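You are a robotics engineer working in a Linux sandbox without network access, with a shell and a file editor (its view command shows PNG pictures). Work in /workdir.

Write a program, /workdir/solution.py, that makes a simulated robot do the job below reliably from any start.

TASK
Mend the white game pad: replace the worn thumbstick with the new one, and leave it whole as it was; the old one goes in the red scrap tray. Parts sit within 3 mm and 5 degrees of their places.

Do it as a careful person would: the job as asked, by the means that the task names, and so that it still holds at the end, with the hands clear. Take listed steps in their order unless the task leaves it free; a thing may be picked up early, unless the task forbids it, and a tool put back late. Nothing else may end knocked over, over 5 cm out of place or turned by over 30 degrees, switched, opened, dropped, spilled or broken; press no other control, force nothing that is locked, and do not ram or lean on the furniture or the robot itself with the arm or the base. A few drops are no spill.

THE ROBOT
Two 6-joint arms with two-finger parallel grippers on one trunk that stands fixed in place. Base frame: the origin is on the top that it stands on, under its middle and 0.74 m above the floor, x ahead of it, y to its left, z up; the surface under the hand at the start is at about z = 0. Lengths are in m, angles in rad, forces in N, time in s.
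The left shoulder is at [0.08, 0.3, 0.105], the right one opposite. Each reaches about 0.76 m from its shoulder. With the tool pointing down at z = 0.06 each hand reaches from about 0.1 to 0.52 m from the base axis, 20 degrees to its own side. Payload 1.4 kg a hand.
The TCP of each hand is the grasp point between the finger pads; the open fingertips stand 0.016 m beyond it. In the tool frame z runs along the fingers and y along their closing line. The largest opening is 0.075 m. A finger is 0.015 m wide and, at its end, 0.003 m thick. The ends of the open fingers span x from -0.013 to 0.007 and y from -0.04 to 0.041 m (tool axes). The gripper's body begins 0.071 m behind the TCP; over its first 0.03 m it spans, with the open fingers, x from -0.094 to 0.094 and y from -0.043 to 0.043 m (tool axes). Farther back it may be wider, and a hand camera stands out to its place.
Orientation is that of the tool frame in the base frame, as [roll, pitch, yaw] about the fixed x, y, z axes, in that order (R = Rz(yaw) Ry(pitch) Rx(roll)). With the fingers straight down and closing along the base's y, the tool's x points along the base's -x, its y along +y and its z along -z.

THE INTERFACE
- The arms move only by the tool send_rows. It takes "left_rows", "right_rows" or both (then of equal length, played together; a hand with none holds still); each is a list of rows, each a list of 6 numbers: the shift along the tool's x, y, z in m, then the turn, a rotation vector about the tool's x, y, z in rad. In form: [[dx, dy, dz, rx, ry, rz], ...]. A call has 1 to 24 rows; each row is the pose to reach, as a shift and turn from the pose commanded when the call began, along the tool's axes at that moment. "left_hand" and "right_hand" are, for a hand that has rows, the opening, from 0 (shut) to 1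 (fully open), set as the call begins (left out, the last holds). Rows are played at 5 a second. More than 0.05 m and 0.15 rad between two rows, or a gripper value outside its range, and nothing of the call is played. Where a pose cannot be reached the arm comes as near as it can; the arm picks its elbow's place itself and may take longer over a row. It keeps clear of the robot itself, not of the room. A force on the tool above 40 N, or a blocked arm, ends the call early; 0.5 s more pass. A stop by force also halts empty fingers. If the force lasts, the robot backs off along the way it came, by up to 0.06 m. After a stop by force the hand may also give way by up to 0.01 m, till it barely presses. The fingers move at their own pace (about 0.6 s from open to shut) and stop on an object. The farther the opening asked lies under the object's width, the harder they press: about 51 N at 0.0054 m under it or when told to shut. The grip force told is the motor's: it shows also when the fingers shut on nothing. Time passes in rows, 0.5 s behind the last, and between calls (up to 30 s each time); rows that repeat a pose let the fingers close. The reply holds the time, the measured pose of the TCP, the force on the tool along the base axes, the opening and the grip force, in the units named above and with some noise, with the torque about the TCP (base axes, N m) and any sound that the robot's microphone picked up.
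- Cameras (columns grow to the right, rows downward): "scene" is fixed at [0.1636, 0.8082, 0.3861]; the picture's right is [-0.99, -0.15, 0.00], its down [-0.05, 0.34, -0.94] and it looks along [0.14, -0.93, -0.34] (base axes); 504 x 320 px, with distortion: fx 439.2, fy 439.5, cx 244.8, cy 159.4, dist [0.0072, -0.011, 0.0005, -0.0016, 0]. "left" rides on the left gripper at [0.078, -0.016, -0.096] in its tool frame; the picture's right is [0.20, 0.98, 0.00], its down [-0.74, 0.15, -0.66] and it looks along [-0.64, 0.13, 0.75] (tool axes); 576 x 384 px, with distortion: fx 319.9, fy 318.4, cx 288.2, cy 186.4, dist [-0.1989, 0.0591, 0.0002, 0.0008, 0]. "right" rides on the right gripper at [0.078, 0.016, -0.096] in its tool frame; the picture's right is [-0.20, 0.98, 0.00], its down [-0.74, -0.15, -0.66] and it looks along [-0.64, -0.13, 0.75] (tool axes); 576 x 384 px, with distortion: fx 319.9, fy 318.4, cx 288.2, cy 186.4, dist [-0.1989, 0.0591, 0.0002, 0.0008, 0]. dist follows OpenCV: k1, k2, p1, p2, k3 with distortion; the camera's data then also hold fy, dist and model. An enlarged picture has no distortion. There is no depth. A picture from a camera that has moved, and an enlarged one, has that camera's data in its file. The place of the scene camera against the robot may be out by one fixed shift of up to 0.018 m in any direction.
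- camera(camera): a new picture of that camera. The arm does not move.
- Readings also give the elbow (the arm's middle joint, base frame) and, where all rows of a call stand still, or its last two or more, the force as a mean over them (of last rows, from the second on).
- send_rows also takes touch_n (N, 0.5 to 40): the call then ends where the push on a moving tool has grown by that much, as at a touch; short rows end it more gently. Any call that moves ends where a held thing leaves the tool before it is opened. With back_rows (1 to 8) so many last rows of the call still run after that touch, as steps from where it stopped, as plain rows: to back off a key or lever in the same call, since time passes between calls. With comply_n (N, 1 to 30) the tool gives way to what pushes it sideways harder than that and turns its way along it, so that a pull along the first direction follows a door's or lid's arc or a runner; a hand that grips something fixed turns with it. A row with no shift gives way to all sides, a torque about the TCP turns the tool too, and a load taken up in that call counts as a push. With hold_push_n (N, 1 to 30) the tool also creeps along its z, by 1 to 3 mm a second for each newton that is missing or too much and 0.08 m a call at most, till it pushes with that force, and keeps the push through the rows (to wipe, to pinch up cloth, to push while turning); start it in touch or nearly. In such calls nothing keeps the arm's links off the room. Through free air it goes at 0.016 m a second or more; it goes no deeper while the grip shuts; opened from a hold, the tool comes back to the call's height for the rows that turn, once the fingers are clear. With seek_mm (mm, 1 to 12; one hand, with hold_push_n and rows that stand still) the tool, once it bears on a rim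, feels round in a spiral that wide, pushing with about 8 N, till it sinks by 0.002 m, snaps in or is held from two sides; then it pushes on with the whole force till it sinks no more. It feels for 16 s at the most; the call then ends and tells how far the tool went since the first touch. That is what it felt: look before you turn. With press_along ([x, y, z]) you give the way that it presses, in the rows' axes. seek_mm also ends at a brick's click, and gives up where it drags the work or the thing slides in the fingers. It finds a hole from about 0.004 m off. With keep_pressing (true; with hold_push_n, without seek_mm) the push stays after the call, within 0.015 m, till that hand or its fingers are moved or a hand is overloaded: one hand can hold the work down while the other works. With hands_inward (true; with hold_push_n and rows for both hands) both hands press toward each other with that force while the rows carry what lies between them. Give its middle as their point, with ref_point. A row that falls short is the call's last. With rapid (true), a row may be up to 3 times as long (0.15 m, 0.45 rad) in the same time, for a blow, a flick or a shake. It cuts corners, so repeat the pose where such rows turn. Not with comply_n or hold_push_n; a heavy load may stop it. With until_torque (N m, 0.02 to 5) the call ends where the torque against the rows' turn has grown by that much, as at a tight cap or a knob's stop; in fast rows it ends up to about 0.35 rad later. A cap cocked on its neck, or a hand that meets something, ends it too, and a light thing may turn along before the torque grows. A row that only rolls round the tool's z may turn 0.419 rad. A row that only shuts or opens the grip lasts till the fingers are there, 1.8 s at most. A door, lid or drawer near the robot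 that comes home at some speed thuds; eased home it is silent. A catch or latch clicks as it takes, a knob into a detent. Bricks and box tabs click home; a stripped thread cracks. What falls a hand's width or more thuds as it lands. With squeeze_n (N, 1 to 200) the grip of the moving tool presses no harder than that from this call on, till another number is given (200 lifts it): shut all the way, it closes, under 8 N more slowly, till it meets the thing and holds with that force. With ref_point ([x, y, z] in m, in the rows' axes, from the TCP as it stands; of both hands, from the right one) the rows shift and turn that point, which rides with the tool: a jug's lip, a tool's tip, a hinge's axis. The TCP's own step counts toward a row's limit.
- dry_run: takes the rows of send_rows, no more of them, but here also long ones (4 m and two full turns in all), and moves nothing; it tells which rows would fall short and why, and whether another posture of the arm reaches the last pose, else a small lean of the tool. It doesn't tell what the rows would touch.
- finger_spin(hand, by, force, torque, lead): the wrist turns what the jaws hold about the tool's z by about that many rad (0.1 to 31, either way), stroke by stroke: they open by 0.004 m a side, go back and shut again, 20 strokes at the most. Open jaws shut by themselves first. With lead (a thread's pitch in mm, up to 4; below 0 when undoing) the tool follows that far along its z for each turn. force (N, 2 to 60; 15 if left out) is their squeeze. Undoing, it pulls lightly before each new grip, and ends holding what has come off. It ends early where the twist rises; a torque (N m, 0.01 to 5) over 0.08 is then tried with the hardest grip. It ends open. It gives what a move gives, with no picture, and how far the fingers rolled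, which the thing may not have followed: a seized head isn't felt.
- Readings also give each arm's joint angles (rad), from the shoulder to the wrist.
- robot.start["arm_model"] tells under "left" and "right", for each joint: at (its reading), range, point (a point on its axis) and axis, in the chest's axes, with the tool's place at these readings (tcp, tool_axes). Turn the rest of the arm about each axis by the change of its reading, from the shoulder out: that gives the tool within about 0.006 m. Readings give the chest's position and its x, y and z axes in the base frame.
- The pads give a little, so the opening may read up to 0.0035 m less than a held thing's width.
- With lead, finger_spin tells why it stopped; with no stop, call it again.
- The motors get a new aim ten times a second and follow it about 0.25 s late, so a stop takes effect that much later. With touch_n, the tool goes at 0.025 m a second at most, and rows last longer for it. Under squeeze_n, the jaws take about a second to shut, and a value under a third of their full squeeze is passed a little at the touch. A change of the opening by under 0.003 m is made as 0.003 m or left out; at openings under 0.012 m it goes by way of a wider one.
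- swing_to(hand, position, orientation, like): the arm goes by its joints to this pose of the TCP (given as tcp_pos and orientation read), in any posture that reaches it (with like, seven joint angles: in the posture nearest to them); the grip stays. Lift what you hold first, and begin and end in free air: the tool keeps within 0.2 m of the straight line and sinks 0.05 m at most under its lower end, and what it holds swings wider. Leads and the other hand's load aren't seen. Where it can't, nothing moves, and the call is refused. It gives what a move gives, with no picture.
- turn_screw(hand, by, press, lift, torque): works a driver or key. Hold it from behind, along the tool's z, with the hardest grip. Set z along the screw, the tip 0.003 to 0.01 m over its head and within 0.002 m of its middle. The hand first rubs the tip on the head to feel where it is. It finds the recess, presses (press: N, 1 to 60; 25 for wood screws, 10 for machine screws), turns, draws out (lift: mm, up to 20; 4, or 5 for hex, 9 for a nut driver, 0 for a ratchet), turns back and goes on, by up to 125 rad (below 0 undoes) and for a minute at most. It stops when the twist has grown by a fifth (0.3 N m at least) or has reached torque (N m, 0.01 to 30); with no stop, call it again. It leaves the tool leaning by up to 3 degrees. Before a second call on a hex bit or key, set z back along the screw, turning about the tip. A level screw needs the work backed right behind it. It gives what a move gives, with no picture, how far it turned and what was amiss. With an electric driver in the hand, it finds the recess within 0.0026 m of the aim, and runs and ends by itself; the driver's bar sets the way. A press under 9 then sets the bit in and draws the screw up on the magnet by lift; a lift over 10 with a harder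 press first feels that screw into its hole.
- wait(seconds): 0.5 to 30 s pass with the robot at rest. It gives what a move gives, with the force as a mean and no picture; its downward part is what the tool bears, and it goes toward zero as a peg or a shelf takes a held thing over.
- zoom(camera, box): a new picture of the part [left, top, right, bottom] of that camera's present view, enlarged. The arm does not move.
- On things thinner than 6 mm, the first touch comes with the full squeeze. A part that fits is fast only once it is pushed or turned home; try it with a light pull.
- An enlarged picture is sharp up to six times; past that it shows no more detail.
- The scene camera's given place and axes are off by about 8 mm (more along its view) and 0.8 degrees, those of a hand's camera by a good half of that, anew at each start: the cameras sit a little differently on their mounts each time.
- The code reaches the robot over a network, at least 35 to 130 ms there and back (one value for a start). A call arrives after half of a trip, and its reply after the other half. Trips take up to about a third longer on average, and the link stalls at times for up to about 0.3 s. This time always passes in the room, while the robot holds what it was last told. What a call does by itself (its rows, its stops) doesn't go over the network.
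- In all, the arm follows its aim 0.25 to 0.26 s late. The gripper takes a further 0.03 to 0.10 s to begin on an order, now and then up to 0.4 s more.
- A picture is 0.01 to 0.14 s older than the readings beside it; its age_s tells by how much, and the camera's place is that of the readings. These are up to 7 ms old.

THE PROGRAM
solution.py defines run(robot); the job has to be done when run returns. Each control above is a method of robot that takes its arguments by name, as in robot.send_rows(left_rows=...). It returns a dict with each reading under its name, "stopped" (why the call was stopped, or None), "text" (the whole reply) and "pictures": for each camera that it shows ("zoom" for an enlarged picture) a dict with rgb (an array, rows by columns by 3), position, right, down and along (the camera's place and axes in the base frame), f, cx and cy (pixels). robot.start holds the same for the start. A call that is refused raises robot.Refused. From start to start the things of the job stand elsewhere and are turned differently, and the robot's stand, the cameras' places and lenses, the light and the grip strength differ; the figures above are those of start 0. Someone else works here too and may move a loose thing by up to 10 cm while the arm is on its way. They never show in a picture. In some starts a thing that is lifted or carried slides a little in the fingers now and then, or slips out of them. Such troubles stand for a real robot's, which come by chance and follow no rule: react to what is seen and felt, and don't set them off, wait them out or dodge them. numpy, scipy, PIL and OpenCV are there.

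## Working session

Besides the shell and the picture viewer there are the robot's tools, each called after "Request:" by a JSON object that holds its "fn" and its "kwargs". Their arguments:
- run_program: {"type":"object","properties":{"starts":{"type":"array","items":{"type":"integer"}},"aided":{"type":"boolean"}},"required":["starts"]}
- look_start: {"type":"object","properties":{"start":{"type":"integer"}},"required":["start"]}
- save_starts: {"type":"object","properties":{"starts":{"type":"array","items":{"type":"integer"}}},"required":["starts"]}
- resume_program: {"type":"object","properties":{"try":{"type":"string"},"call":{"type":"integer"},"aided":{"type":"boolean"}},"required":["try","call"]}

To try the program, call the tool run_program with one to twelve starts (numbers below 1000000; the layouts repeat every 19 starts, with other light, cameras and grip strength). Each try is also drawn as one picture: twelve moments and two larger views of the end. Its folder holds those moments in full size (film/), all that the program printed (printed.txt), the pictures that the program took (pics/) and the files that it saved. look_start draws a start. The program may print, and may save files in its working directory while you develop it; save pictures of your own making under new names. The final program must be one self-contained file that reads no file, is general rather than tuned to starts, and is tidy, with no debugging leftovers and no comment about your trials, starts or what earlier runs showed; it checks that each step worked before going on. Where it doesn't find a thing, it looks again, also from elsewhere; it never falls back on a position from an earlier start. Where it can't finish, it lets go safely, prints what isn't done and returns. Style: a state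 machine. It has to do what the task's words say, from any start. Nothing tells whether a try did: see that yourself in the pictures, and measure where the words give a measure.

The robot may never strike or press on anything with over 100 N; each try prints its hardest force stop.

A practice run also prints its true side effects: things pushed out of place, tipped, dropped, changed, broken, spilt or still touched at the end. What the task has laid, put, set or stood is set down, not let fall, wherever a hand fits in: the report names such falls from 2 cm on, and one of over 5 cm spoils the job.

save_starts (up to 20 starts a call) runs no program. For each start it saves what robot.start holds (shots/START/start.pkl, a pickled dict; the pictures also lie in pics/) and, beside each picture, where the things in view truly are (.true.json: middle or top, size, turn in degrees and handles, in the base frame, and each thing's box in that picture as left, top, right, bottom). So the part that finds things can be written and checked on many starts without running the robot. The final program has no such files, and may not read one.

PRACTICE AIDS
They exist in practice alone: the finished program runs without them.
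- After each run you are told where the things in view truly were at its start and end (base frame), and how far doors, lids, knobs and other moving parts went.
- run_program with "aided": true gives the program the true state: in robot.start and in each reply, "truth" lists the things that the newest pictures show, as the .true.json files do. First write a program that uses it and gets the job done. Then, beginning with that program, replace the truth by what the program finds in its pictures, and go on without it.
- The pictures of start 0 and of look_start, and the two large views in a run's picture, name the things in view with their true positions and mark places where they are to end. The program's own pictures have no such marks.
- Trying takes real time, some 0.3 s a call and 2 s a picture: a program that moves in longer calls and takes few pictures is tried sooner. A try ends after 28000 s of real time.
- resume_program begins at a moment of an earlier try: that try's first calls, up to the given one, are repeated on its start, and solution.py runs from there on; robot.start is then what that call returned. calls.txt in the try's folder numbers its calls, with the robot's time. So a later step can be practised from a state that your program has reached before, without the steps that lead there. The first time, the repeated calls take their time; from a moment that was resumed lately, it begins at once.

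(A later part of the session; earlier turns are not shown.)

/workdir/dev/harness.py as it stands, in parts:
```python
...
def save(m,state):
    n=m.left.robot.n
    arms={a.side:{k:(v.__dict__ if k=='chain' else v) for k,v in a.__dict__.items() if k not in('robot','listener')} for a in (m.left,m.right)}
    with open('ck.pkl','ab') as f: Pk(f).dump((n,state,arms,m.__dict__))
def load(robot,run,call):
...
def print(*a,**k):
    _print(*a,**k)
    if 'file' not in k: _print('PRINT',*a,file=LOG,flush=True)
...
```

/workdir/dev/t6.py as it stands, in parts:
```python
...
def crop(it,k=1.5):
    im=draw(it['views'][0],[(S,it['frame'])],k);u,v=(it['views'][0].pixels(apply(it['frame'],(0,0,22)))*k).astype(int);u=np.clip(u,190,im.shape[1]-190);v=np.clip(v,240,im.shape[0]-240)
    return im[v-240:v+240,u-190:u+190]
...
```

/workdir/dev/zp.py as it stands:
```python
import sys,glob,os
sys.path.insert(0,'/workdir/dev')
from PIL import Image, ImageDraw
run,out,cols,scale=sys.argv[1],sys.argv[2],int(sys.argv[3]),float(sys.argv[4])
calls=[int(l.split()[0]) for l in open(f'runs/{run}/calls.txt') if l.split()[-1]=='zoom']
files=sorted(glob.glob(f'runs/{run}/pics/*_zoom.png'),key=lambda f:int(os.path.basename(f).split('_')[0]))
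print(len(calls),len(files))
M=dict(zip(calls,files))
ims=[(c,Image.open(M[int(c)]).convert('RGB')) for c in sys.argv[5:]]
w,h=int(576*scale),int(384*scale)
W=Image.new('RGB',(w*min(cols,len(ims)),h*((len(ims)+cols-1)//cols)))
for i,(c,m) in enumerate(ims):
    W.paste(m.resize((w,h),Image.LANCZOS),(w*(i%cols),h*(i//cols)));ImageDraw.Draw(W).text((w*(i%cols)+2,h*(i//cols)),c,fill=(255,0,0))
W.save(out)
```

Request:
{"fn": "run_program", "kwargs": {"starts": [150,151,152,153,154,155]}}

```text
start 150: the program ran to its end; ended at 898 s after 561 calls; force stops 0; side effects: none; picture: runs/103_start150/film.png
truly, at the start (base frame, m): game pad body middle [0.305, 0.192, 0.029], turned -119.0 degrees; thumbstick middle [0.225, -0.095, 0.027], turned -90.0 degrees; thumbstick middle [0.306, 0.162, 0.041], turned -119.0 degrees; face plate middle [0.325, 0.181, 0.033], turned -119.0 degrees; direction cross middle [0.357, 0.221, 0.051], turned -119.0 degrees; button disc middle [0.308, 0.132, 0.052], turned -119.0 degrees; worn thumbstick middle [0.331, 0.207, 0.041], turned -119.0 degrees; red scrap tray middle [0.305, -0.19, 0.019], turned -90.0 degrees; beige work mat middle [0.305, 0.065, 0.003], turned -90.0 degrees; white usb plug middle [0.386, 0.55, 0.006], turned -180.0 degrees; white usb plug middle [0.424, 0.55, 0.006], turned 180.0 degrees; black video plug middle [0.349, 0.55, 0.006], turned 180.0 degrees; blue usb plug middle [0.461, 0.55, 0.006], turned -180.0 degrees; black video plug middle [0.311, 0.55, 0.006], turned -180.0 degrees; blue usb plug middle [0.499, 0.55, 0.006], turned 180.0 degrees; yellow network plug middle [0.274, 0.548, 0.007], turned 180.0 degrees
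truly, at the end (base frame, m): game pad body middle [0.3, 0.193, 0.029], turned -119.0 degrees; thumbstick middle [0.326, 0.208, 0.041], turned -119.0 degrees; thumbstick middle [0.301, 0.163, 0.041], turned -119.0 degrees; stick bracket middle [0.317, 0.183, 0.029], turned -118.0 degrees; face plate middle [0.32, 0.183, 0.033], turned -119.0 degrees; direction cross middle [0.352, 0.223, 0.051], turned -118.0 degrees; button disc middle [0.303, 0.133, 0.052], turned -119.0 degrees; worn thumbstick middle [0.305, -0.192, 0.031], turned 1.0 degrees; red scrap tray top [0.305, -0.19, 0.01], turned -90.0 degrees; red scrap tray middle [0.305, -0.19, 0.019], turned -90.0 degrees; black video plug middle [0.311, 0.55, 0.006], turned -180.0 degrees; black video plug middle [0.349, 0.55, 0.006], turned 180.0 degrees; yellow network plug middle [0.274, 0.548, 0.007], turned 180.0 degrees; white usb plug middle [0.386, 0.55, 0.006], turned -180.0 degrees; yellow network plug middle [0.236, 0.548, 0.007], turned -180.0 degrees; white usb plug middle [0.424, 0.55, 0.006], turned 180.0 degrees
Done: new thumbstick aside
Done: game pad to the work place
Done: direction cross aside
Done: button disc aside
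Done: face plate aside
Done: lock cap aside
Done: stick bracket aside
Done: sound thumbstick checked
Done: worn thumbstick into the tray
Done: new thumbstick onto its seat
Done: sound thumbstick checked
Done: stick bracket onto its seat
Done: sound thumbstick checked
Done: new thumbstick checked
Done: lock cap onto its seat
Done: face plate onto its seat
Done: direction cross onto its seat
Done: button disc onto its seat
Done: game pad back to its place
The game pad is mended.

start 151: the program ran to its end; ended at 879 s after 561 calls; force stops 0; side effects: none; picture: runs/103_start151/film.png
truly, at the start (base frame, m): game pad body middle [0.406, 0.095, 0.029], turned -109.0 degrees; thumbstick middle [0.275, -0.045, 0.027], turned -90.0 degrees; thumbstick middle [0.413, 0.065, 0.041], turned -109.0 degrees; stick bracket middle [0.425, 0.089, 0.029], turned -109.0 degrees; face plate middle [0.428, 0.088, 0.033], turned -109.0 degrees; direction cross middle [0.453, 0.133, 0.051], turned -109.0 degrees; button disc middle [0.42, 0.037, 0.052], turned -109.0 degrees; worn thumbstick middle [0.43, 0.115, 0.041], turned -109.0 degrees; red scrap tray top [0.355, -0.14, 0.01], turned -90.0 degrees; red scrap tray middle [0.355, -0.14, 0.019], turned -90.0 degrees; beige work mat middle [0.355, 0.115, 0.003], turned -90.0 degrees; white usb plug middle [0.436, 0.6, 0.006], turned -180.0 degrees; white usb plug middle [0.474, 0.6, 0.006], turned 180.0 degrees; blue usb plug middle [0.511, 0.6, 0.006], turned -180.0 degrees; blue usb plug middle [0.549, 0.6, 0.006], turned 180.0 degrees; game pad leaflet middle [0.692, 0.032, 0.133], turned -91.0 degrees
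truly, at the end (base frame, m): game pad body middle [0.403, 0.091, 0.029], turned -110.0 degrees; thumbstick middle [0.427, 0.11, 0.041], turned -110.0 degrees; thumbstick middle [0.409, 0.061, 0.041], turned -110.0 degrees; stick bracket middle [0.422, 0.084, 0.029], turned -110.0 degrees; face plate middle [0.425, 0.083, 0.033], turned -110.0 degrees; direction cross middle [0.45, 0.128, 0.052], turned -110.0 degrees; button disc middle [0.415, 0.032, 0.052], turned -111.0 degrees; worn thumbstick middle [0.354, -0.143, 0.031], turned 2.0 degrees; red scrap tray top [0.355, -0.14, 0.01], turned -90.0 degrees; red scrap tray middle [0.355, -0.14, 0.019], turned -90.0 degrees; beige work mat middle [0.355, 0.115, 0.003], turned -90.0 degrees; white usb plug middle [0.436, 0.6, 0.006], turned -180.0 degrees; white usb plug middle [0.474, 0.6, 0.006], turned 180.0 degrees; blue usb plug middle [0.511, 0.6, 0.006], turned -180.0 degrees; blue usb plug middle [0.549, 0.6, 0.006], turned 180.0 degrees; white usb lead middle [0.455, 0.721, 0.003]
Done: new thumbstick aside
Done: game pad to the work place
Done: direction cross aside
Done: button disc aside
Done: face plate aside
Done: lock cap aside
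Done: stick bracket aside
Done: sound thumbstick checked
Done: worn thumbstick into the tray
Done: new thumbstick onto its seat
Done: sound thumbstick checked
Done: stick bracket onto its seat
Done: sound thumbstick checked
Done: new thumbstick checked
Done: lock cap onto its seat
Done: face plate onto its seat
Done: direction cross onto its seat
Done: button disc onto its seat
Done: game pad back to its place
The game pad is mended.

start 152: the program ran to its end; ended at 855 s after 536 calls; force stops 0; side effects: none; picture: runs/103_start152/film.png
truly, at the start (base frame, m): game pad body middle [0.262, 0.23, 0.029], turned -82.0 degrees; thumbstick middle [0.225, -0.045, 0.027], turned -90.0 degrees; thumbstick middle [0.281, 0.206, 0.041], turned -82.0 degrees; face plate middle [0.285, 0.233, 0.033], turned -82.0 degrees; direction cross middle [0.287, 0.285, 0.051], turned -82.0 degrees; button disc middle [0.301, 0.184, 0.052], turned -82.0 degrees; worn thumbstick middle [0.274, 0.258, 0.041], turned -82.0 degrees; red scrap tray middle [0.305, -0.14, 0.019], turned -90.0 degrees; beige work mat middle [0.305, 0.115, 0.003], turned -90.0 degrees; game pad leaflet middle [0.589, 0.149, 0.133], turned -93.0 degrees; white usb plug middle [0.386, 0.6, 0.006], turned -180.0 degrees; white usb plug middle [0.424, 0.6, 0.006], turned 180.0 degrees; black video plug middle [0.349, 0.6, 0.006], turned 180.0 degrees; blue usb plug middle [0.461, 0.6, 0.006], turned -180.0 degrees; black video plug middle [0.311, 0.6, 0.006], turned -180.0 degrees; blue usb plug middle [0.499, 0.6, 0.006], turned 180.0 degrees
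truly, at the end (base frame, m): game pad body middle [0.26, 0.223, 0.029], turned -82.0 degrees; thumbstick middle [0.271, 0.25, 0.041], turned -82.0 degrees; thumbstick middle [0.278, 0.199, 0.041], turned -82.0 degrees; stick bracket middle [0.279, 0.225, 0.029], turned -83.0 degrees; face plate middle [0.282, 0.226, 0.033], turned -83.0 degrees; direction cross middle [0.284, 0.277, 0.052], turned -82.0 degrees; button disc middle [0.298, 0.176, 0.052], turned -84.0 degrees; red scrap tray middle [0.306, -0.139, 0.019], turned -90.0 degrees; beige work mat middle [0.306, 0.116, 0.003], turned -90.0 degrees; black video plug middle [0.349, 0.6, 0.006], turned 180.0 degrees; black video plug middle [0.311, 0.6, 0.006], turned -180.0 degrees; white usb plug middle [0.386, 0.6, 0.006], turned -180.0 degrees; yellow network plug middle [0.274, 0.598, 0.007], turned 180.0 degrees; game pad leaflet middle [0.589, 0.149, 0.133], turned -93.0 degrees; white usb plug middle [0.424, 0.6, 0.006], turned 180.0 degrees; yellow network plug middle [0.236, 0.598, 0.007], turned -180.0 degrees
Done: new thumbstick aside
Done: game pad to the work place
Done: direction cross aside
Done: button disc aside
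Done: face plate aside
Done: lock cap aside
Done: stick bracket aside
Done: sound thumbstick checked
Done: worn thumbstick into the tray
Done: new thumbstick onto its seat
Done: sound thumbstick checked
Done: stick bracket onto its seat
Done: sound thumbstick checked
Done: new thumbstick checked
Done: lock cap onto its seat
Done: face plate onto its seat
Done: direction cross onto its seat
Done: button disc onto its seat
Done: game pad back to its place
The game pad is mended.

start 153: the program ran to its end; ended at 925 s after 565 calls; force stops 0; side effects: none; picture: runs/103_start153/film.png
truly, at the start (base frame, m): game pad body middle [0.312, 0.154, 0.029], turned -68.0 degrees; thumbstick middle [0.275, -0.145, 0.027], turned -90.0 degrees; thumbstick middle [0.336, 0.136, 0.041], turned -68.0 degrees; face plate middle [0.333, 0.162, 0.033], turned -68.0 degrees; direction cross middle [0.322, 0.213, 0.051], turned -68.0 degrees; worn thumbstick middle [0.317, 0.184, 0.041], turned -68.0 degrees; red scrap tray top [0.355, -0.24, 0.01], turned -90.0 degrees; red scrap tray middle [0.355, -0.24, 0.019], turned -90.0 degrees; black video plug middle [0.399, 0.5, 0.006], turned 180.0 degrees; black video plug middle [0.361, 0.5, 0.006], turned -180.0 degrees; white usb plug middle [0.436, 0.5, 0.006], turned -180.0 degrees; yellow network plug middle [0.324, 0.498, 0.007], turned 180.0 degrees; white usb plug middle [0.474, 0.5, 0.006], turned 180.0 degrees; yellow network plug middle [0.286, 0.498, 0.007], turned -180.0 degrees; blue usb plug middle [0.511, 0.5, 0.006], turned -180.0 degrees; green audio plug middle [0.249, 0.498, 0.006], turned 180.0 degrees
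truly, at the end (base frame, m): game pad body middle [0.31, 0.155, 0.029], turned -71.0 degrees; thumbstick middle [0.317, 0.185, 0.041], turned -71.0 degrees; thumbstick middle [0.334, 0.136, 0.041], turned -71.0 degrees; stick bracket middle [0.329, 0.162, 0.029], turned -70.0 degrees; face plate middle [0.332, 0.163, 0.033], turned -71.0 degrees; direction cross middle [0.323, 0.214, 0.051], turned -70.0 degrees; button disc middle [0.357, 0.118, 0.052], turned -71.0 degrees; worn thumbstick middle [0.373, -0.267, 0.031], turned 0.0 degrees; red scrap tray top [0.355, -0.24, 0.01], turned -90.0 degrees; red scrap tray middle [0.355, -0.24, 0.019], turned -90.0 degrees; yellow network plug middle [0.324, 0.498, 0.007], turned 180.0 degrees; black video plug middle [0.361, 0.5, 0.006], turned -180.0 degrees; yellow network plug middle [0.286, 0.498, 0.007], turned -180.0 degrees; black video plug middle [0.399, 0.5, 0.006], turned 180.0 degrees; green audio plug middle [0.249, 0.498, 0.006], turned 180.0 degrees; white usb plug middle [0.436, 0.5, 0.006], turned -180.0 degrees
Done: new thumbstick aside
Done: game pad to the work place
Done: direction cross aside
Done: button disc aside
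Done: face plate aside
Done: lock cap aside
Done: stick bracket aside
Done: sound thumbstick checked
Done: worn thumbstick into the tray
Done: new thumbstick onto its seat
Done: sound thumbstick checked
Done: stick bracket onto its seat
Done: sound thumbstick checked
Done: new thumbstick checked
Done: lock cap onto its seat
Done: face plate onto its seat
Done: direction cross onto its seat
Done: button disc onto its seat
Done: game pad back to its place
The game pad is mended.

start 154: the program ran to its end; ended at 845 s after 526 calls; force stops 0; side effects: none; picture: runs/103_start154/film.png
truly, at the start (base frame, m): game pad body middle [0.354, 0.169, 0.029], turned -81.0 degrees; thumbstick middle [0.225, -0.095, 0.027], turned -90.0 degrees; thumbstick middle [0.373, 0.146, 0.041], turned -81.0 degrees; stick bracket middle [0.374, 0.172, 0.029], turned -81.0 degrees; face plate middle [0.376, 0.172, 0.033], turned -81.0 degrees; direction cross middle [0.377, 0.224, 0.051], turned -81.0 degrees; button disc middle [0.393, 0.123, 0.052], turned -81.0 degrees; worn thumbstick middle [0.365, 0.197, 0.041], turned -81.0 degrees; red scrap tray top [0.305, -0.19, 0.01], turned -90.0 degrees; red scrap tray middle [0.305, -0.19, 0.019], turned -90.0 degrees; beige work mat middle [0.305, 0.065, 0.003], turned -90.0 degrees; white usb plug middle [0.386, 0.55, 0.006], turned -180.0 degrees; white usb plug middle [0.424, 0.55, 0.006], turned 180.0 degrees; black video plug middle [0.349, 0.55, 0.006], turned 180.0 degrees; blue usb plug middle [0.461, 0.55, 0.006], turned -180.0 degrees; black video plug middle [0.311, 0.55, 0.006], turned -180.0 degrees
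truly, at the end (base frame, m): game pad body middle [0.353, 0.171, 0.029], turned -82.0 degrees; thumbstick middle [0.365, 0.198, 0.041], turned -82.0 degrees; thumbstick middle [0.372, 0.147, 0.041], turned -82.0 degrees; stick bracket middle [0.373, 0.173, 0.029], turned -82.0 degrees; face plate middle [0.376, 0.174, 0.033], turned -83.0 degrees; direction cross middle [0.378, 0.226, 0.051], turned -82.0 degrees; button disc middle [0.391, 0.125, 0.052], turned -82.0 degrees; worn thumbstick middle [0.304, -0.191, 0.031], turned 1.0 degrees; red scrap tray top [0.305, -0.19, 0.01], turned -90.0 degrees; red scrap tray middle [0.305, -0.19, 0.019], turned -90.0 degrees; black video plug middle [0.311, 0.55, 0.006], turned -180.0 degrees; black video plug middle [0.349, 0.55, 0.006], turned 180.0 degrees; yellow network plug middle [0.274, 0.548, 0.007], turned 180.0 degrees; white usb plug middle [0.386, 0.55, 0.006], turned -180.0 degrees; yellow network plug middle [0.236, 0.548, 0.007], turned -180.0 degrees; white usb plug middle [0.424, 0.55, 0.006], turned 180.0 degrees
Done: new thumbstick aside
Done: game pad to the work place
Done: direction cross aside
Done: button disc aside
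Done: face plate aside
Done: lock cap aside
Done: stick bracket aside
Done: sound thumbstick checked
Done: worn thumbstick into the tray
Done: new thumbstick onto its seat
Done: sound thumbstick checked
Done: stick bracket onto its seat
Done: sound thumbstick checked
Done: new thumbstick checked
Done: lock cap onto its seat
Done: face plate onto its seat
Done: direction cross onto its seat
Done: button disc onto its seat
Done: game pad back to its place
The game pad is mended.

start 155: the program ran to its end; ended at 865 s after 548 calls; force stops 0; side effects: none; picture: runs/103_start155/film.png
truly, at the start (base frame, m): game pad body middle [0.301, 0.108, 0.029], turned -103.0 degrees; thumbstick middle [0.275, -0.145, 0.027], turned -90.0 degrees; thumbstick middle [0.311, 0.079, 0.041], turned -103.0 degrees; face plate middle [0.323, 0.103, 0.033], turned -103.0 degrees; direction cross middle [0.343, 0.15, 0.051], turned -103.0 degrees; button disc middle [0.321, 0.051, 0.052], turned -103.0 degrees; worn thumbstick middle [0.322, 0.13, 0.041], turned -103.0 degrees; red scrap tray top [0.355, -0.24, 0.01], turned -90.0 degrees; red scrap tray middle [0.355, -0.24, 0.019], turned -90.0 degrees; black video plug middle [0.399, 0.5, 0.006], turned 180.0 degrees; black video plug middle [0.361, 0.5, 0.006], turned -180.0 degrees; white usb plug middle [0.436, 0.5, 0.006], turned -180.0 degrees; yellow network plug middle [0.324, 0.498, 0.007], turned 180.0 degrees; white usb plug middle [0.474, 0.5, 0.006], turned 180.0 degrees; yellow network plug middle [0.286, 0.498, 0.007], turned -180.0 degrees; blue usb plug middle [0.511, 0.5, 0.006], turned -180.0 degrees
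truly, at the end (base frame, m): game pad body middle [0.294, 0.097, 0.029], turned -104.0 degrees; thumbstick middle [0.315, 0.119, 0.041], turned -104.0 degrees; thumbstick middle [0.302, 0.068, 0.041], turned -104.0 degrees; stick bracket middle [0.313, 0.092, 0.029], turned -104.0 degrees; face plate middle [0.316, 0.092, 0.033], turned -104.0 degrees; direction cross middle [0.337, 0.139, 0.051], turned -104.0 degrees; button disc middle [0.312, 0.04, 0.052], turned -104.0 degrees; worn thumbstick middle [0.356, -0.24, 0.031], turned 0.0 degrees; red scrap tray top [0.355, -0.239, 0.01], turned -90.0 degrees; red scrap tray middle [0.355, -0.239, 0.019], turned -90.0 degrees; yellow network plug middle [0.324, 0.498, 0.007], turned 180.0 degrees; black video plug middle [0.361, 0.5, 0.006], turned -180.0 degrees; yellow network plug middle [0.286, 0.498, 0.007], turned -180.0 degrees; black video plug middle [0.399, 0.5, 0.006], turned 180.0 degrees; white usb plug middle [0.436, 0.5, 0.006], turned -180.0 degrees; white usb plug middle [0.474, 0.5, 0.006], turned 180.0 degrees
Done: new thumbstick aside
Done: game pad to the work place
Done: direction cross aside
Done: button disc aside
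Done: face plate aside
Done: lock cap aside
Done: stick bracket aside
Done: sound thumbstick checked
Done: worn thumbstick into the tray
Done: new thumbstick onto its seat
Done: sound thumbstick checked
Done: stick bracket onto its seat
Done: sound thumbstick checked
Done: new thumbstick checked
Done: lock cap onto its seat
Done: face plate onto its seat
Done: direction cross onto its seat
Done: button disc onto its seat
Done: game pad back to its place
The game pad is mended.
```

```bash
cd /workdir; python3 - <<'EOF'
from PIL import Image
o=Image.new('RGB',(1280,800))
for i,r in enumerate(('152','153')):
    m=Image.open(f'runs/103_start{r}/film.png');o.paste(m.crop((0,600,1280,1000)),(0,400*i))
o.save('dev/m.png')
import glob,json,os,numpy as np
for r in ('152','153'):
    calls=[int(l.split()[0]) for l in open(f'runs/103_start{r}/calls.txt') if l.split()[-1]=='zoom']
    fs=sorted(glob.glob(f'runs/103_start{r}/pics/*_zoom.json'),key=lambda f:int(os.path.basename(f).split('_')[0]))
    sel=[c for c,f in zip(calls,fs) if c>100 and json.load(open(f))['position'][1]<-0.1]
    print(r,sel)
    open(f'/tmp/sel{r}','w').write(' '.join(map(str,sel[:3])))
EOF
python3 dev/zp.py 103_start152 /tmp/a.png 3 0.75 $(cat /tmp/sel152); python3 dev/zp.py 103_start153 /tmp/b.png 3 0.75 $(cat /tmp/sel153); python3 -c "
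from PIL import Image
o=Image.new('RGB',(1296,576));o.paste(Image.open('/tmp/a.png'),(0,0));o.paste(Image.open('/tmp/b.png'),(0,288));o.save('dev/m2.png')"
```

```text
152 [111, 246, 247, 255]
153 [113, 258, 259, 267, 270, 272, 274]
205 205
206 206
```

View /workdir/dev/m.png

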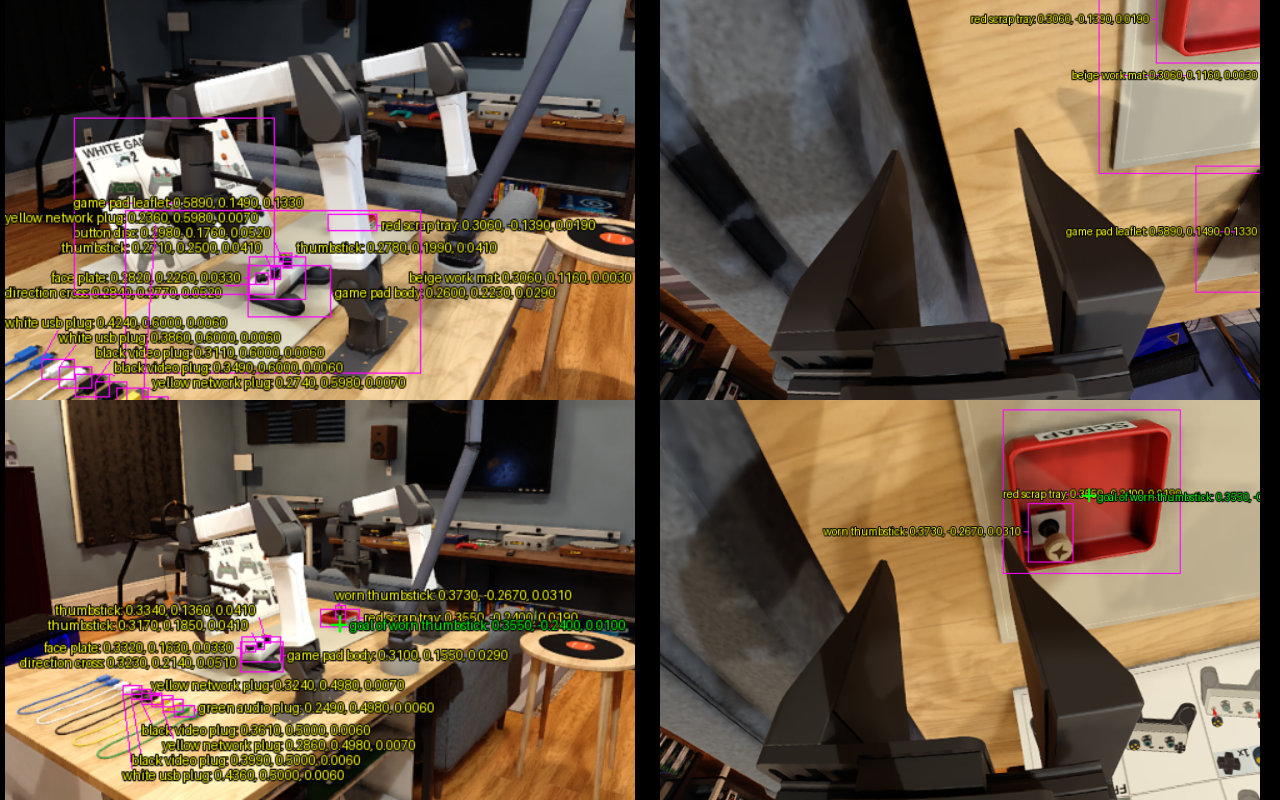

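View /workdir/dev/m2.png

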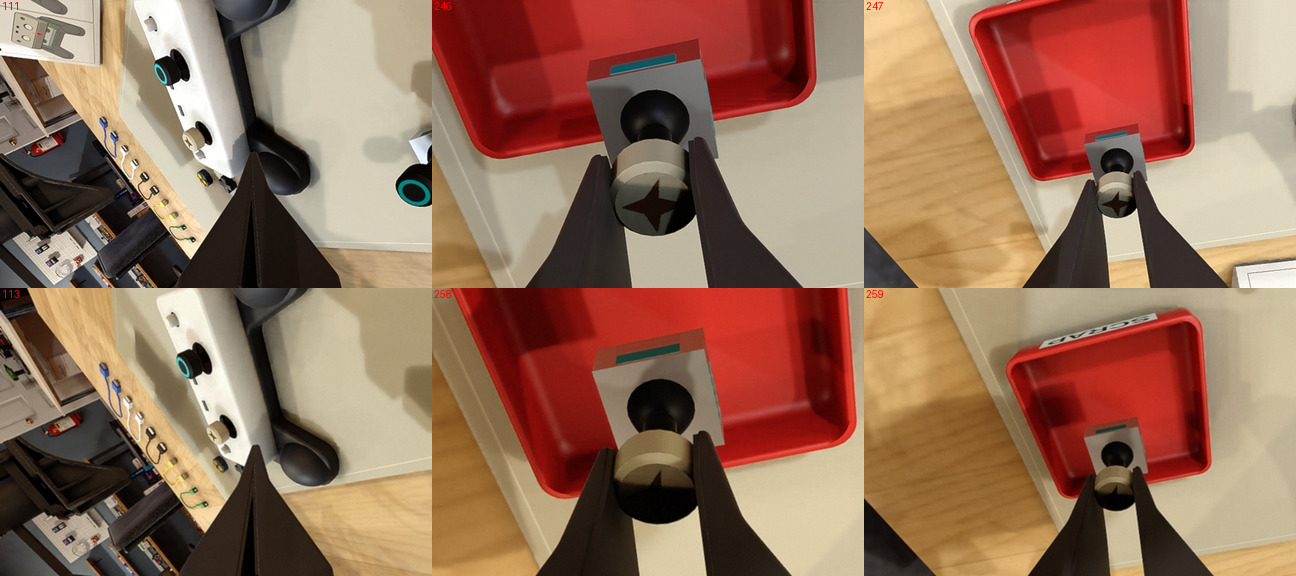

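```bash
cd /workdir; cmp solution.py dev/final_c.py && echo same; wc -l solution.py
```

```text
same
2164 solution.py
```

Request:
{"fn": "run_program", "kwargs": {"starts": [156,157,158,159]}}

```text
start 156: the program ran to its end; ended at 947 s after 574 calls; force stops 0; side effects: none; picture: runs/104_start156/film.png
truly, at the start (base frame, m): game pad body middle [0.404, 0.133, 0.029], turned -43.0 degrees; thumbstick middle [0.275, -0.145, 0.027], turned -90.0 degrees; thumbstick middle [0.433, 0.127, 0.041], turned -43.0 degrees; stick bracket middle [0.417, 0.148, 0.029], turned -43.0 degrees; face plate middle [0.419, 0.15, 0.033], turned -43.0 degrees; direction cross middle [0.387, 0.191, 0.051], turned -43.0 degrees; button disc middle [0.463, 0.122, 0.052], turned -43.0 degrees; worn thumbstick middle [0.395, 0.162, 0.041], turned -43.0 degrees; red scrap tray top [0.355, -0.24, 0.01], turned -90.0 degrees; red scrap tray middle [0.355, -0.24, 0.019], turned -90.0 degrees; black video plug middle [0.399, 0.5, 0.006], turned 180.0 degrees; black video plug middle [0.361, 0.5, 0.006], turned -180.0 degrees; white usb plug middle [0.436, 0.5, 0.006], turned -180.0 degrees; white usb plug middle [0.474, 0.5, 0.006], turned 180.0 degrees; blue usb plug middle [0.511, 0.5, 0.006], turned -180.0 degrees; blue usb plug middle [0.549, 0.5, 0.006], turned 180.0 degrees
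truly, at the end (base frame, m): game pad body middle [0.402, 0.126, 0.029], turned -44.0 degrees; thumbstick middle [0.395, 0.156, 0.041], turned -44.0 degrees; thumbstick middle [0.432, 0.12, 0.041], turned -44.0 degrees; stick bracket middle [0.416, 0.141, 0.029], turned -45.0 degrees; face plate middle [0.418, 0.143, 0.033], turned -44.0 degrees; direction cross middle [0.387, 0.185, 0.051], turned -44.0 degrees; button disc middle [0.461, 0.114, 0.052], turned -44.0 degrees; worn thumbstick middle [0.35, -0.238, 0.031], turned -94.0 degrees; red scrap tray top [0.355, -0.24, 0.01], turned -90.0 degrees; red scrap tray middle [0.355, -0.24, 0.019], turned -90.0 degrees; yellow network plug middle [0.324, 0.498, 0.007], turned 180.0 degrees; black video plug middle [0.361, 0.5, 0.006], turned -180.0 degrees; black video plug middle [0.399, 0.5, 0.006], turned 180.0 degrees; white usb plug middle [0.436, 0.5, 0.006], turned -180.0 degrees; white usb plug middle [0.474, 0.5, 0.006], turned 180.0 degrees; blue usb plug middle [0.511, 0.5, 0.006], turned -180.0 degrees
Done: new thumbstick aside
Done: game pad to the work place
Done: direction cross aside
Done: button disc aside
Done: face plate aside
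Done: lock cap aside
Done: stick bracket aside
Done: sound thumbstick checked
Done: worn thumbstick into the tray
Done: new thumbstick onto its seat
Done: sound thumbstick checked
Done: stick bracket onto its seat
Done: sound thumbstick checked
Done: new thumbstick checked
Done: lock cap onto its seat
Done: face plate onto its seat
Done: direction cross onto its seat
Done: button disc onto its seat
Done: game pad back to its place
The game pad is mended.

start 157: the program ran to its end; ended at 896 s after 559 calls; force stops 0; side effects: none; picture: runs/104_start157/film.png
truly, at the start (base frame, m): game pad body middle [0.387, 0.072, 0.029], turned -92.0 degrees; thumbstick middle [0.275, -0.045, 0.027], turned -90.0 degrees; thumbstick middle [0.402, 0.046, 0.041], turned -92.0 degrees; stick bracket middle [0.407, 0.072, 0.029], turned -92.0 degrees; face plate middle [0.41, 0.072, 0.033], turned -92.0 degrees; direction cross middle [0.42, 0.122, 0.051], turned -92.0 degrees; button disc middle [0.417, 0.02, 0.052], turned -92.0 degrees; worn thumbstick middle [0.403, 0.098, 0.041], turned -92.0 degrees; red scrap tray top [0.355, -0.14, 0.01], turned -90.0 degrees; red scrap tray middle [0.355, -0.14, 0.019], turned -90.0 degrees; beige work mat middle [0.355, 0.115, 0.003], turned -90.0 degrees; game pad leaflet middle [0.683, 0.144, 0.133], turned -87.0 degrees; white usb plug middle [0.436, 0.6, 0.006], turned -180.0 degrees; black video plug middle [0.361, 0.6, 0.006], turned -180.0 degrees; yellow network plug middle [0.324, 0.598, 0.007], turned 180.0 degrees; white usb plug middle [0.474, 0.6, 0.006], turned 180.0 degrees
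truly, at the end (base frame, m): game pad body middle [0.38, 0.07, 0.029], turned -92.0 degrees; thumbstick middle [0.396, 0.096, 0.041], turned -91.0 degrees; thumbstick middle [0.395, 0.044, 0.041], turned -92.0 degrees; stick bracket middle [0.4, 0.07, 0.029], turned -91.0 degrees; face plate middle [0.403, 0.07, 0.033], turned -91.0 degrees; direction cross middle [0.413, 0.121, 0.052], turned -92.0 degrees; button disc middle [0.41, 0.019, 0.052], turned -92.0 degrees; worn thumbstick middle [0.354, -0.142, 0.031], turned 0.0 degrees; red scrap tray top [0.355, -0.14, 0.01], turned -90.0 degrees; red scrap tray middle [0.355, -0.14, 0.019], turned -90.0 degrees; beige work mat middle [0.355, 0.115, 0.003], turned -90.0 degrees; green audio plug middle [0.249, 0.598, 0.006], turned 180.0 degrees; white usb plug middle [0.436, 0.6, 0.006], turned -180.0 degrees; green audio plug middle [0.211, 0.598, 0.006], turned -180.0 degrees; white usb plug middle [0.474, 0.6, 0.006], turned 180.0 degrees; blue usb plug middle [0.511, 0.6, 0.006], turned -180.0 degrees
Done: new thumbstick aside
Done: game pad to the work place
Done: direction cross aside
Done: button disc aside
Done: face plate aside
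Done: lock cap aside
Done: stick bracket aside
Done: sound thumbstick checked
Done: worn thumbstick into the tray
Done: new thumbstick onto its seat
Done: sound thumbstick checked
Done: stick bracket onto its seat
Done: sound thumbstick checked
Done: new thumbstick checked
Done: lock cap onto its seat
Done: face plate onto its seat
Done: direction cross onto its seat
Done: button disc onto its seat
Done: game pad back to its place
The game pad is mended.

start 158: the program ran to its end; ended at 972 s after 590 calls; force stops 0; side effects: none; picture: runs/104_start158/film.png
truly, at the start (base frame, m): game pad body middle [0.256, 0.154, 0.029], turned -94.0 degrees; thumbstick middle [0.225, -0.095, 0.027], turned -90.0 degrees; thumbstick middle [0.27, 0.127, 0.041], turned -94.0 degrees; stick bracket middle [0.276, 0.152, 0.029], turned -94.0 degrees; face plate middle [0.279, 0.152, 0.033], turned -94.0 degrees; direction cross middle [0.291, 0.203, 0.051], turned -94.0 degrees; button disc middle [0.285, 0.101, 0.052], turned -94.0 degrees; worn thumbstick middle [0.274, 0.179, 0.041], turned -94.0 degrees; red scrap tray middle [0.305, -0.19, 0.019], turned -90.0 degrees; game pad leaflet middle [0.592, 0.118, 0.133], turned -93.0 degrees; beige work mat middle [0.305, 0.065, 0.003], turned -90.0 degrees; white usb plug middle [0.386, 0.55, 0.006], turned -180.0 degrees; white usb plug middle [0.424, 0.55, 0.006], turned 180.0 degrees; blue usb plug middle [0.461, 0.55, 0.006], turned -180.0 degrees; blue usb plug middle [0.499, 0.55, 0.006], turned 180.0 degrees; white usb lead middle [0.405, 0.671, 0.003]
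truly, at the end (base frame, m): game pad body middle [0.256, 0.152, 0.029], turned -95.0 degrees; thumbstick middle [0.274, 0.177, 0.041], turned -95.0 degrees; thumbstick middle [0.269, 0.125, 0.041], turned -96.0 degrees; stick bracket middle [0.276, 0.15, 0.029], turned -95.0 degrees; face plate middle [0.279, 0.15, 0.033], turned -95.0 degrees; direction cross middle [0.292, 0.2, 0.051], turned -95.0 degrees; button disc middle [0.283, 0.098, 0.052], turned -96.0 degrees; worn thumbstick middle [0.305, -0.19, 0.031], turned 2.0 degrees; red scrap tray top [0.305, -0.19, 0.01], turned -90.0 degrees; red scrap tray middle [0.305, -0.19, 0.019], turned -90.0 degrees; white usb plug middle [0.386, 0.55, 0.006], turned -180.0 degrees; white usb plug middle [0.424, 0.55, 0.006], turned 180.0 degrees; blue usb plug middle [0.461, 0.55, 0.006], turned -180.0 degrees; beige work mat middle [0.305, 0.065, 0.003], turned -90.0 degrees; blue usb plug middle [0.499, 0.55, 0.006], turned 180.0 degrees; game pad leaflet middle [0.592, 0.118, 0.133], turned -93.0 degrees
Done: new thumbstick aside
Done: game pad to the work place
Done: direction cross aside
Done: button disc aside
Done: face plate aside
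Done: lock cap aside
Done: stick bracket aside
Done: sound thumbstick checked
Done: worn thumbstick into the tray
Done: new thumbstick onto its seat
Done: sound thumbstick checked
Done: stick bracket onto its seat
Done: sound thumbstick checked
Done: new thumbstick checked
Done: lock cap onto its seat
Done: face plate onto its seat
Done: direction cross onto its seat
Done: button disc onto its seat
Done: game pad back to its place
The game pad is mended.

start 159: the program ran to its end; ended at 932 s after 559 calls; force stops 0; side effects: none; picture: runs/104_start159/film.png
truly, at the start (base frame, m): game pad body middle [0.312, 0.186, 0.029], turned -42.0 degrees; thumbstick middle [0.225, -0.095, 0.027], turned -90.0 degrees; face plate middle [0.327, 0.203, 0.033], turned -42.0 degrees; button disc middle [0.371, 0.175, 0.052], turned -42.0 degrees; red scrap tray middle [0.305, -0.19, 0.019], turned -90.0 degrees; beige work mat middle [0.305, 0.065, 0.003], turned -90.0 degrees; white usb plug middle [0.386, 0.55, 0.006], turned -180.0 degrees; white usb plug middle [0.424, 0.55, 0.006], turned 180.0 degrees; black video plug middle [0.349, 0.55, 0.006], turned 180.0 degrees; blue usb plug middle [0.461, 0.55, 0.006], turned -180.0 degrees; blue usb plug middle [0.499, 0.55, 0.006], turned 180.0 degrees; game pad leaflet middle [0.606, 0.052, 0.133], turned -95.0 degrees; green audio plug middle [0.161, 0.548, 0.006], turned -180.0 degrees; white usb lead middle [0.405, 0.671, 0.003]; blue usb lead middle [0.48, 0.672, 0.003]; blue work mat middle [0.29, 0.2, -0.259], turned -90.0 degrees
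truly, at the end (base frame, m): game pad body middle [0.305, 0.186, 0.029], turned -43.0 degrees; thumbstick middle [0.297, 0.215, 0.041], turned -133.0 degrees; thumbstick middle [0.335, 0.18, 0.041], turned -43.0 degrees; stick bracket middle [0.319, 0.201, 0.029], turned -43.0 degrees; face plate middle [0.321, 0.202, 0.033], turned -43.0 degrees; direction cross middle [0.29, 0.244, 0.051], turned -43.0 degrees; button disc middle [0.364, 0.174, 0.052], turned -43.0 degrees; worn thumbstick middle [0.303, -0.194, 0.031], turned -1.0 degrees; red scrap tray top [0.305, -0.19, 0.01], turned -90.0 degrees; red scrap tray middle [0.305, -0.19, 0.019], turned -90.0 degrees; black video plug middle [0.349, 0.55, 0.006], turned 180.0 degrees; white usb plug middle [0.386, 0.55, 0.006], turned -180.0 degrees; white usb plug middle [0.424, 0.55, 0.006], turned 180.0 degrees; blue usb plug middle [0.461, 0.55, 0.006], turned -180.0 degrees; beige work mat middle [0.305, 0.065, 0.003], turned -90.0 degrees; green audio plug middle [0.161, 0.548, 0.006], turned -180.0 degrees
Done: new thumbstick aside
Done: game pad to the work place
Done: direction cross aside
Done: button disc aside
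Done: face plate aside
Done: lock cap aside
Done: stick bracket aside
Done: sound thumbstick checked
Done: worn thumbstick into the tray
Done: new thumbstick onto its seat
Done: sound thumbstick checked
Done: stick bracket onto its seat
Done: sound thumbstick checked
Done: new thumbstick checked
Done: lock cap onto its seat
Done: face plate onto its seat
Done: direction cross onto its seat
Done: button disc onto its seat
Done: game pad back to its place
The game pad is mended.
```

```bash
cd /workdir; ls runs/104_start159 runs/104_start159/film; ls runs/103_start152/pics | sed -n '480,540p' | tr '\n' ' '; echo; timeout 60 python3 dev/zp.py 103_start152 dev/m.png 1 1 255; grep -n -i "stick" solution.py | head -80
```

```text
runs/104_start159:
calls.txt
film
film.png
pics
printed.txt
solution.py

runs/104_start159/film:
00_0s.png
01_56s.png
02_100s.png
03_132s.png
04_167s.png
05_234s.png
06_293s.png
07_407s.png
08_505s.png
09_629s.png
10_865s.png
11_932s.png

205 205
1:"""Mends the game pad: takes it apart, swaps the worn thumbstick for the new one, and puts it together again.
277:STICK_PLACES = [(-26, -7), (26, -7)]
289:    for side, stick, post in zip((-1, 1), STICK_PLACES, POST_PLACES):
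294:        outer, inner = (oblong(size, size, 0.05, *stick, 1.2) for size in (29.1, 27))
305:    holes = [circle(10.6, *place) for place in STICK_PLACES] + [circle(4.42, *place, 24) for place in POST_PLACES]
318:    holes = [circle(10, *place) for place in STICK_PLACES] + [circle(3.9, *LOCK_PLACE, 24)]
343:def stick_shape(worn):
485:BRACKET = Part("stick bracket", bracket_shape(), 1, (0, -2.7, 16.7), width=43, opening=58, waist=4, deeper=3,
488:    Part(name, stick_shape(name.startswith("worn")), 4, (0, 0, 46), width=15.8, opening=32, waist=36.5,
490:    for name, spot in (("worn thumbstick", (265, -10)), ("sound thumbstick", (250, 130)),
491:                       ("new thumbstick", (230, -50))))
1099:        self.seats[WORN] = self.seats[NEW] = flat(*STICK_PLACES[side], 14)
1100:        self.seats[SOUND] = flat(*STICK_PLACES[1 - side], 14)
1440:        """The best (arm, tool in the part's frame, shift) to draw a long part aside by a stick hole, or None."""
1448:                 for place in STICK_PLACES for shift in circle(DRAG, count=12)[0]]
1519:STICK_CHECKS = [(SOUND, CHECKED), (NEW, CHECKED)]
1521:         + [(SOUND, CHECKED), (WORN, IN_TRAY), (NEW, ON_SEAT), (SOUND, CHECKED), (BRACKET, ON_SEAT)] + STICK_CHECKS
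1530:STICK_CAPS = 19.0  # so high over its seat, the bracket meets them from below
1753:            self.tell_sticks_apart()
1760:    def tell_sticks_apart(self):
1761:        """The sound stick has a teal ring on a black cap; the worn one is pale."""
1763:        caps = apply(self.places[PAD], [spots + (*place, 0) for place in STICK_PLACES])
1768:            raise Trouble("the worn thumbstick cannot be told from the sound one")
1859:        """The bracket's holes are barely wider than the caps of the loose sticks, which must not ride up on it."""
1861:        sticks = [stick for stick in (WORN, SOUND, NEW) if stick in self.fitted]
1864:            self.line_up(STICK_CAPS, UNDER_CAPS - STICK_CAPS, SHORT_RUN_UP, nudge)
1865:            stray = self.creep_to(STICK_CAPS - 1)
1867:                self.creep_to(STICK_CAPS + 4)
1869:                heights = np.array([self.off_seat(arm, stick)[1] for stick in sticks])
1875:        raise Trouble("the stick bracket does not come off past the thumbsticks")
1992:        """A stick that has left its socket is fitted anew; the bracket comes off for that."""
1993:        stick = self.part
1994:        if self.looks_seated(stick):
1996:        parts = [BRACKET, stick] if BRACKET in self.fitted else [stick]
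1998:        raise Trouble(f"the {stick.name} is not on its seat")
2093:    def check_sticks_first(self):
2094:        """A bracket that has gone wrong on its way on may have moved the sticks."""
2096:            self.steps[:0] = [(BRACKET, ASIDE)] + STICK_CHECKS
2102:        self.check_sticks_first()
2126:        self.check_sticks_first()
```

View /workdir/runs/104_start159/film.png

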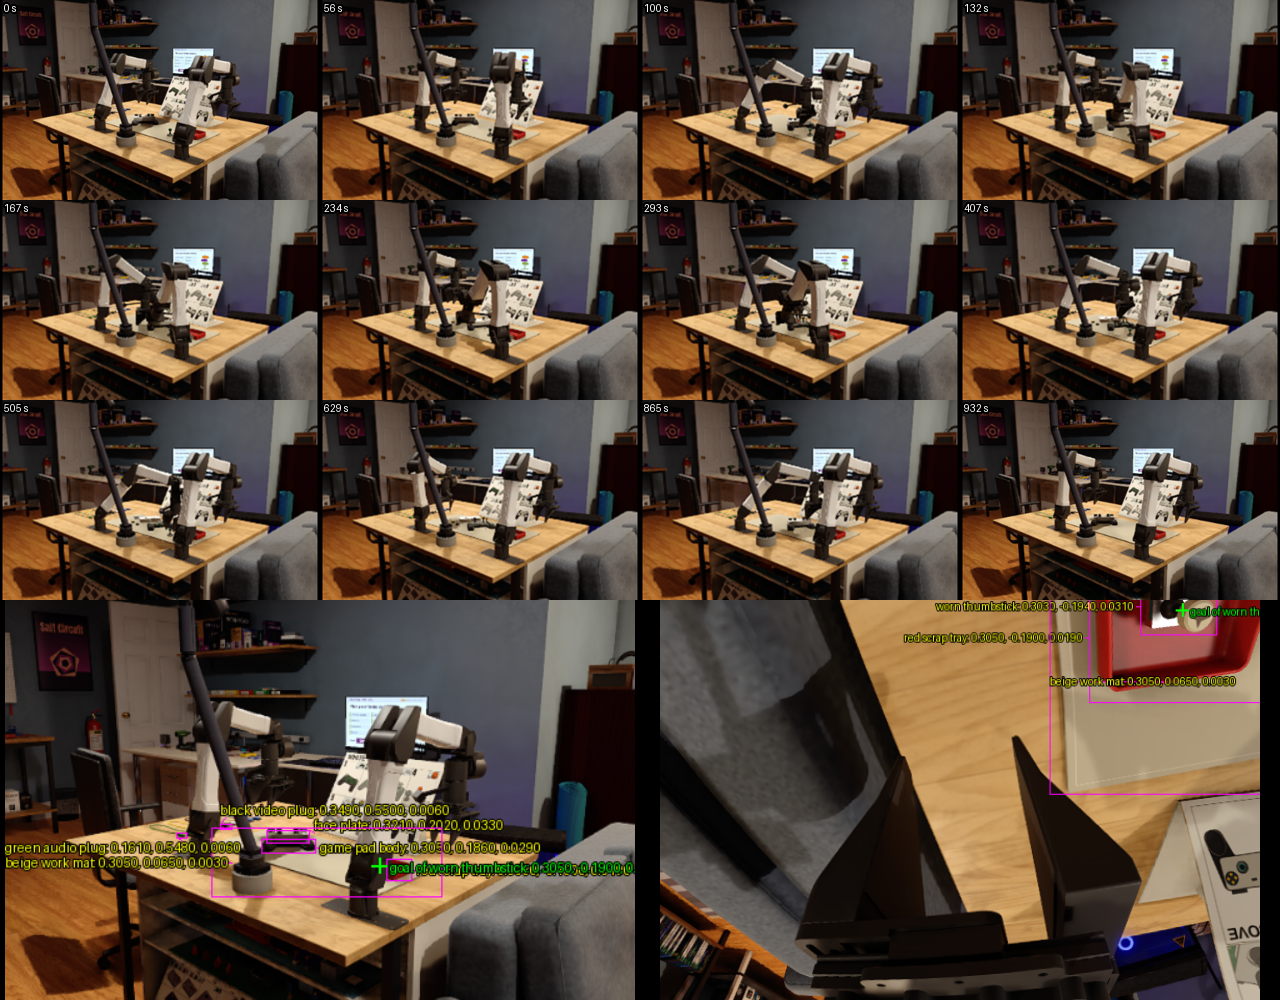

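```bash
cd /workdir; sed -n '343,362p;484,492p' solution.py; ls runs/103_start152/pics/*.png | xargs -n1 basename | awk -F_ '$1>=240 && $1<=275' | tr '\n' ' '; echo; ls runs/104_start159/pics/*.png | xargs -n1 basename | tail -14 | tr '\n' ' '; echo
python3 - <<'E'
import glob,os
from PIL import Image, ImageDraw
def sheet(files,out,cols=3):
    rows=(len(files)+cols-1)//cols
    S=Image.new('RGB',(576*cols,384*rows))
    for i,f in enumerate(files):
        im=Image.open(f).convert('RGB').resize((576,384))
        ImageDraw.Draw(im).text((4,4),f.split('/')[1]+' '+os.path.basename(f),fill=(255,255,0))
        S.paste(im,((i%cols)*576,(i//cols)*384))
    S.save(out)
f=[p for p in sorted(glob.glob('runs/103_start152/pics/*.png')) if 246<=int(os.path.basename(p).split('_')[0])<=275][:9]
sheet(f,'dev/m152.png')
g=sorted(glob.glob('runs/104_start159/pics/*.png'))[-6:]
sheet(g,'dev/m159.png')
E
```

```text
def stick_shape(worn):
    shape = Shape()
    shape.loft(oblong(24.2, 24.2, step=1), wall(0, 10.4), ANY, crease=ANY)
    for k in range(4):
        side = pose(rotation=rot((0, 0, k * PI / 2)) @ rot((PI / 2, 0, 0)))
        shape.paint(oblong(13.7, 4.35, y=7.45, step=0.7), 12.1, TEAL, side)
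    shape.loft(circle(7.42, count=32), wall(10.4, 11.5), DARK)
    shape.loft(circle(3, count=24), wall(16, 32.1), DARK, foot=False)
    shape.loft(circle(8.47), wall(32.1, 41.05, 1.75), ANY if worn else DARK, foot=False)
    if not worn:
        shape.paint(circle(6.42), 41.35, TEAL)
        shape.paint(hole(circle(4.5)), 41.35, TEAL)
    return shape


def disc_shape():
    shape = Shape()
    shape.loft(circle(11.8), wall(0, 9.3, 1.6), BLUE)
    for x, y in circle(6.92, count=4)[0]:
        shape.loft(circle(3.78, x, y, 20), wall(9.3, 10.4), YELLOW)
           push_yaw=PI / 2, spot=(280, 305), marks=cap_marks())
BRACKET = Part("stick bracket", bracket_shape(), 1, (0, -2.7, 16.7), width=43, opening=58, waist=4, deeper=3,
               seat=flat(0, 0, 19), entries=[(29.8, 21.5), (7.7, 2.8)], spot=(385, 295))
WORN, SOUND, NEW = (
    Part(name, stick_shape(name.startswith("worn")), 4, (0, 0, 46), width=15.8, opening=32, waist=36.5,
         entries=[(5.6, 3)], spot=spot)
    for name, spot in (("worn thumbstick", (265, -10)), ("sound thumbstick", (250, 130)),
                       ("new thumbstick", (230, -50))))
PAD = Part("game pad", body_shape(), 1, (0, 0, 21), width=57.5, waist=10)
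240_zoom.png 242_zoom.png 243_zoom.png 246_zoom.png 255_zoom.png 258_zoom.png 259_zoom.png 264_zoom.png 265_zoom.png 267_zoom.png 269_zoom.png 272_zoom.png 273_zoom.png 275_zoom.png 
559_zoom.png 561_zoom.png 562_zoom.png 568_zoom.png 569_zoom.png 574_zoom.png 576_zoom.png 583_zoom.png 584_zoom.png 587_zoom.png 589_zoom.png 591_zoom.png 597_zoom.png 606_zoom.png 
```

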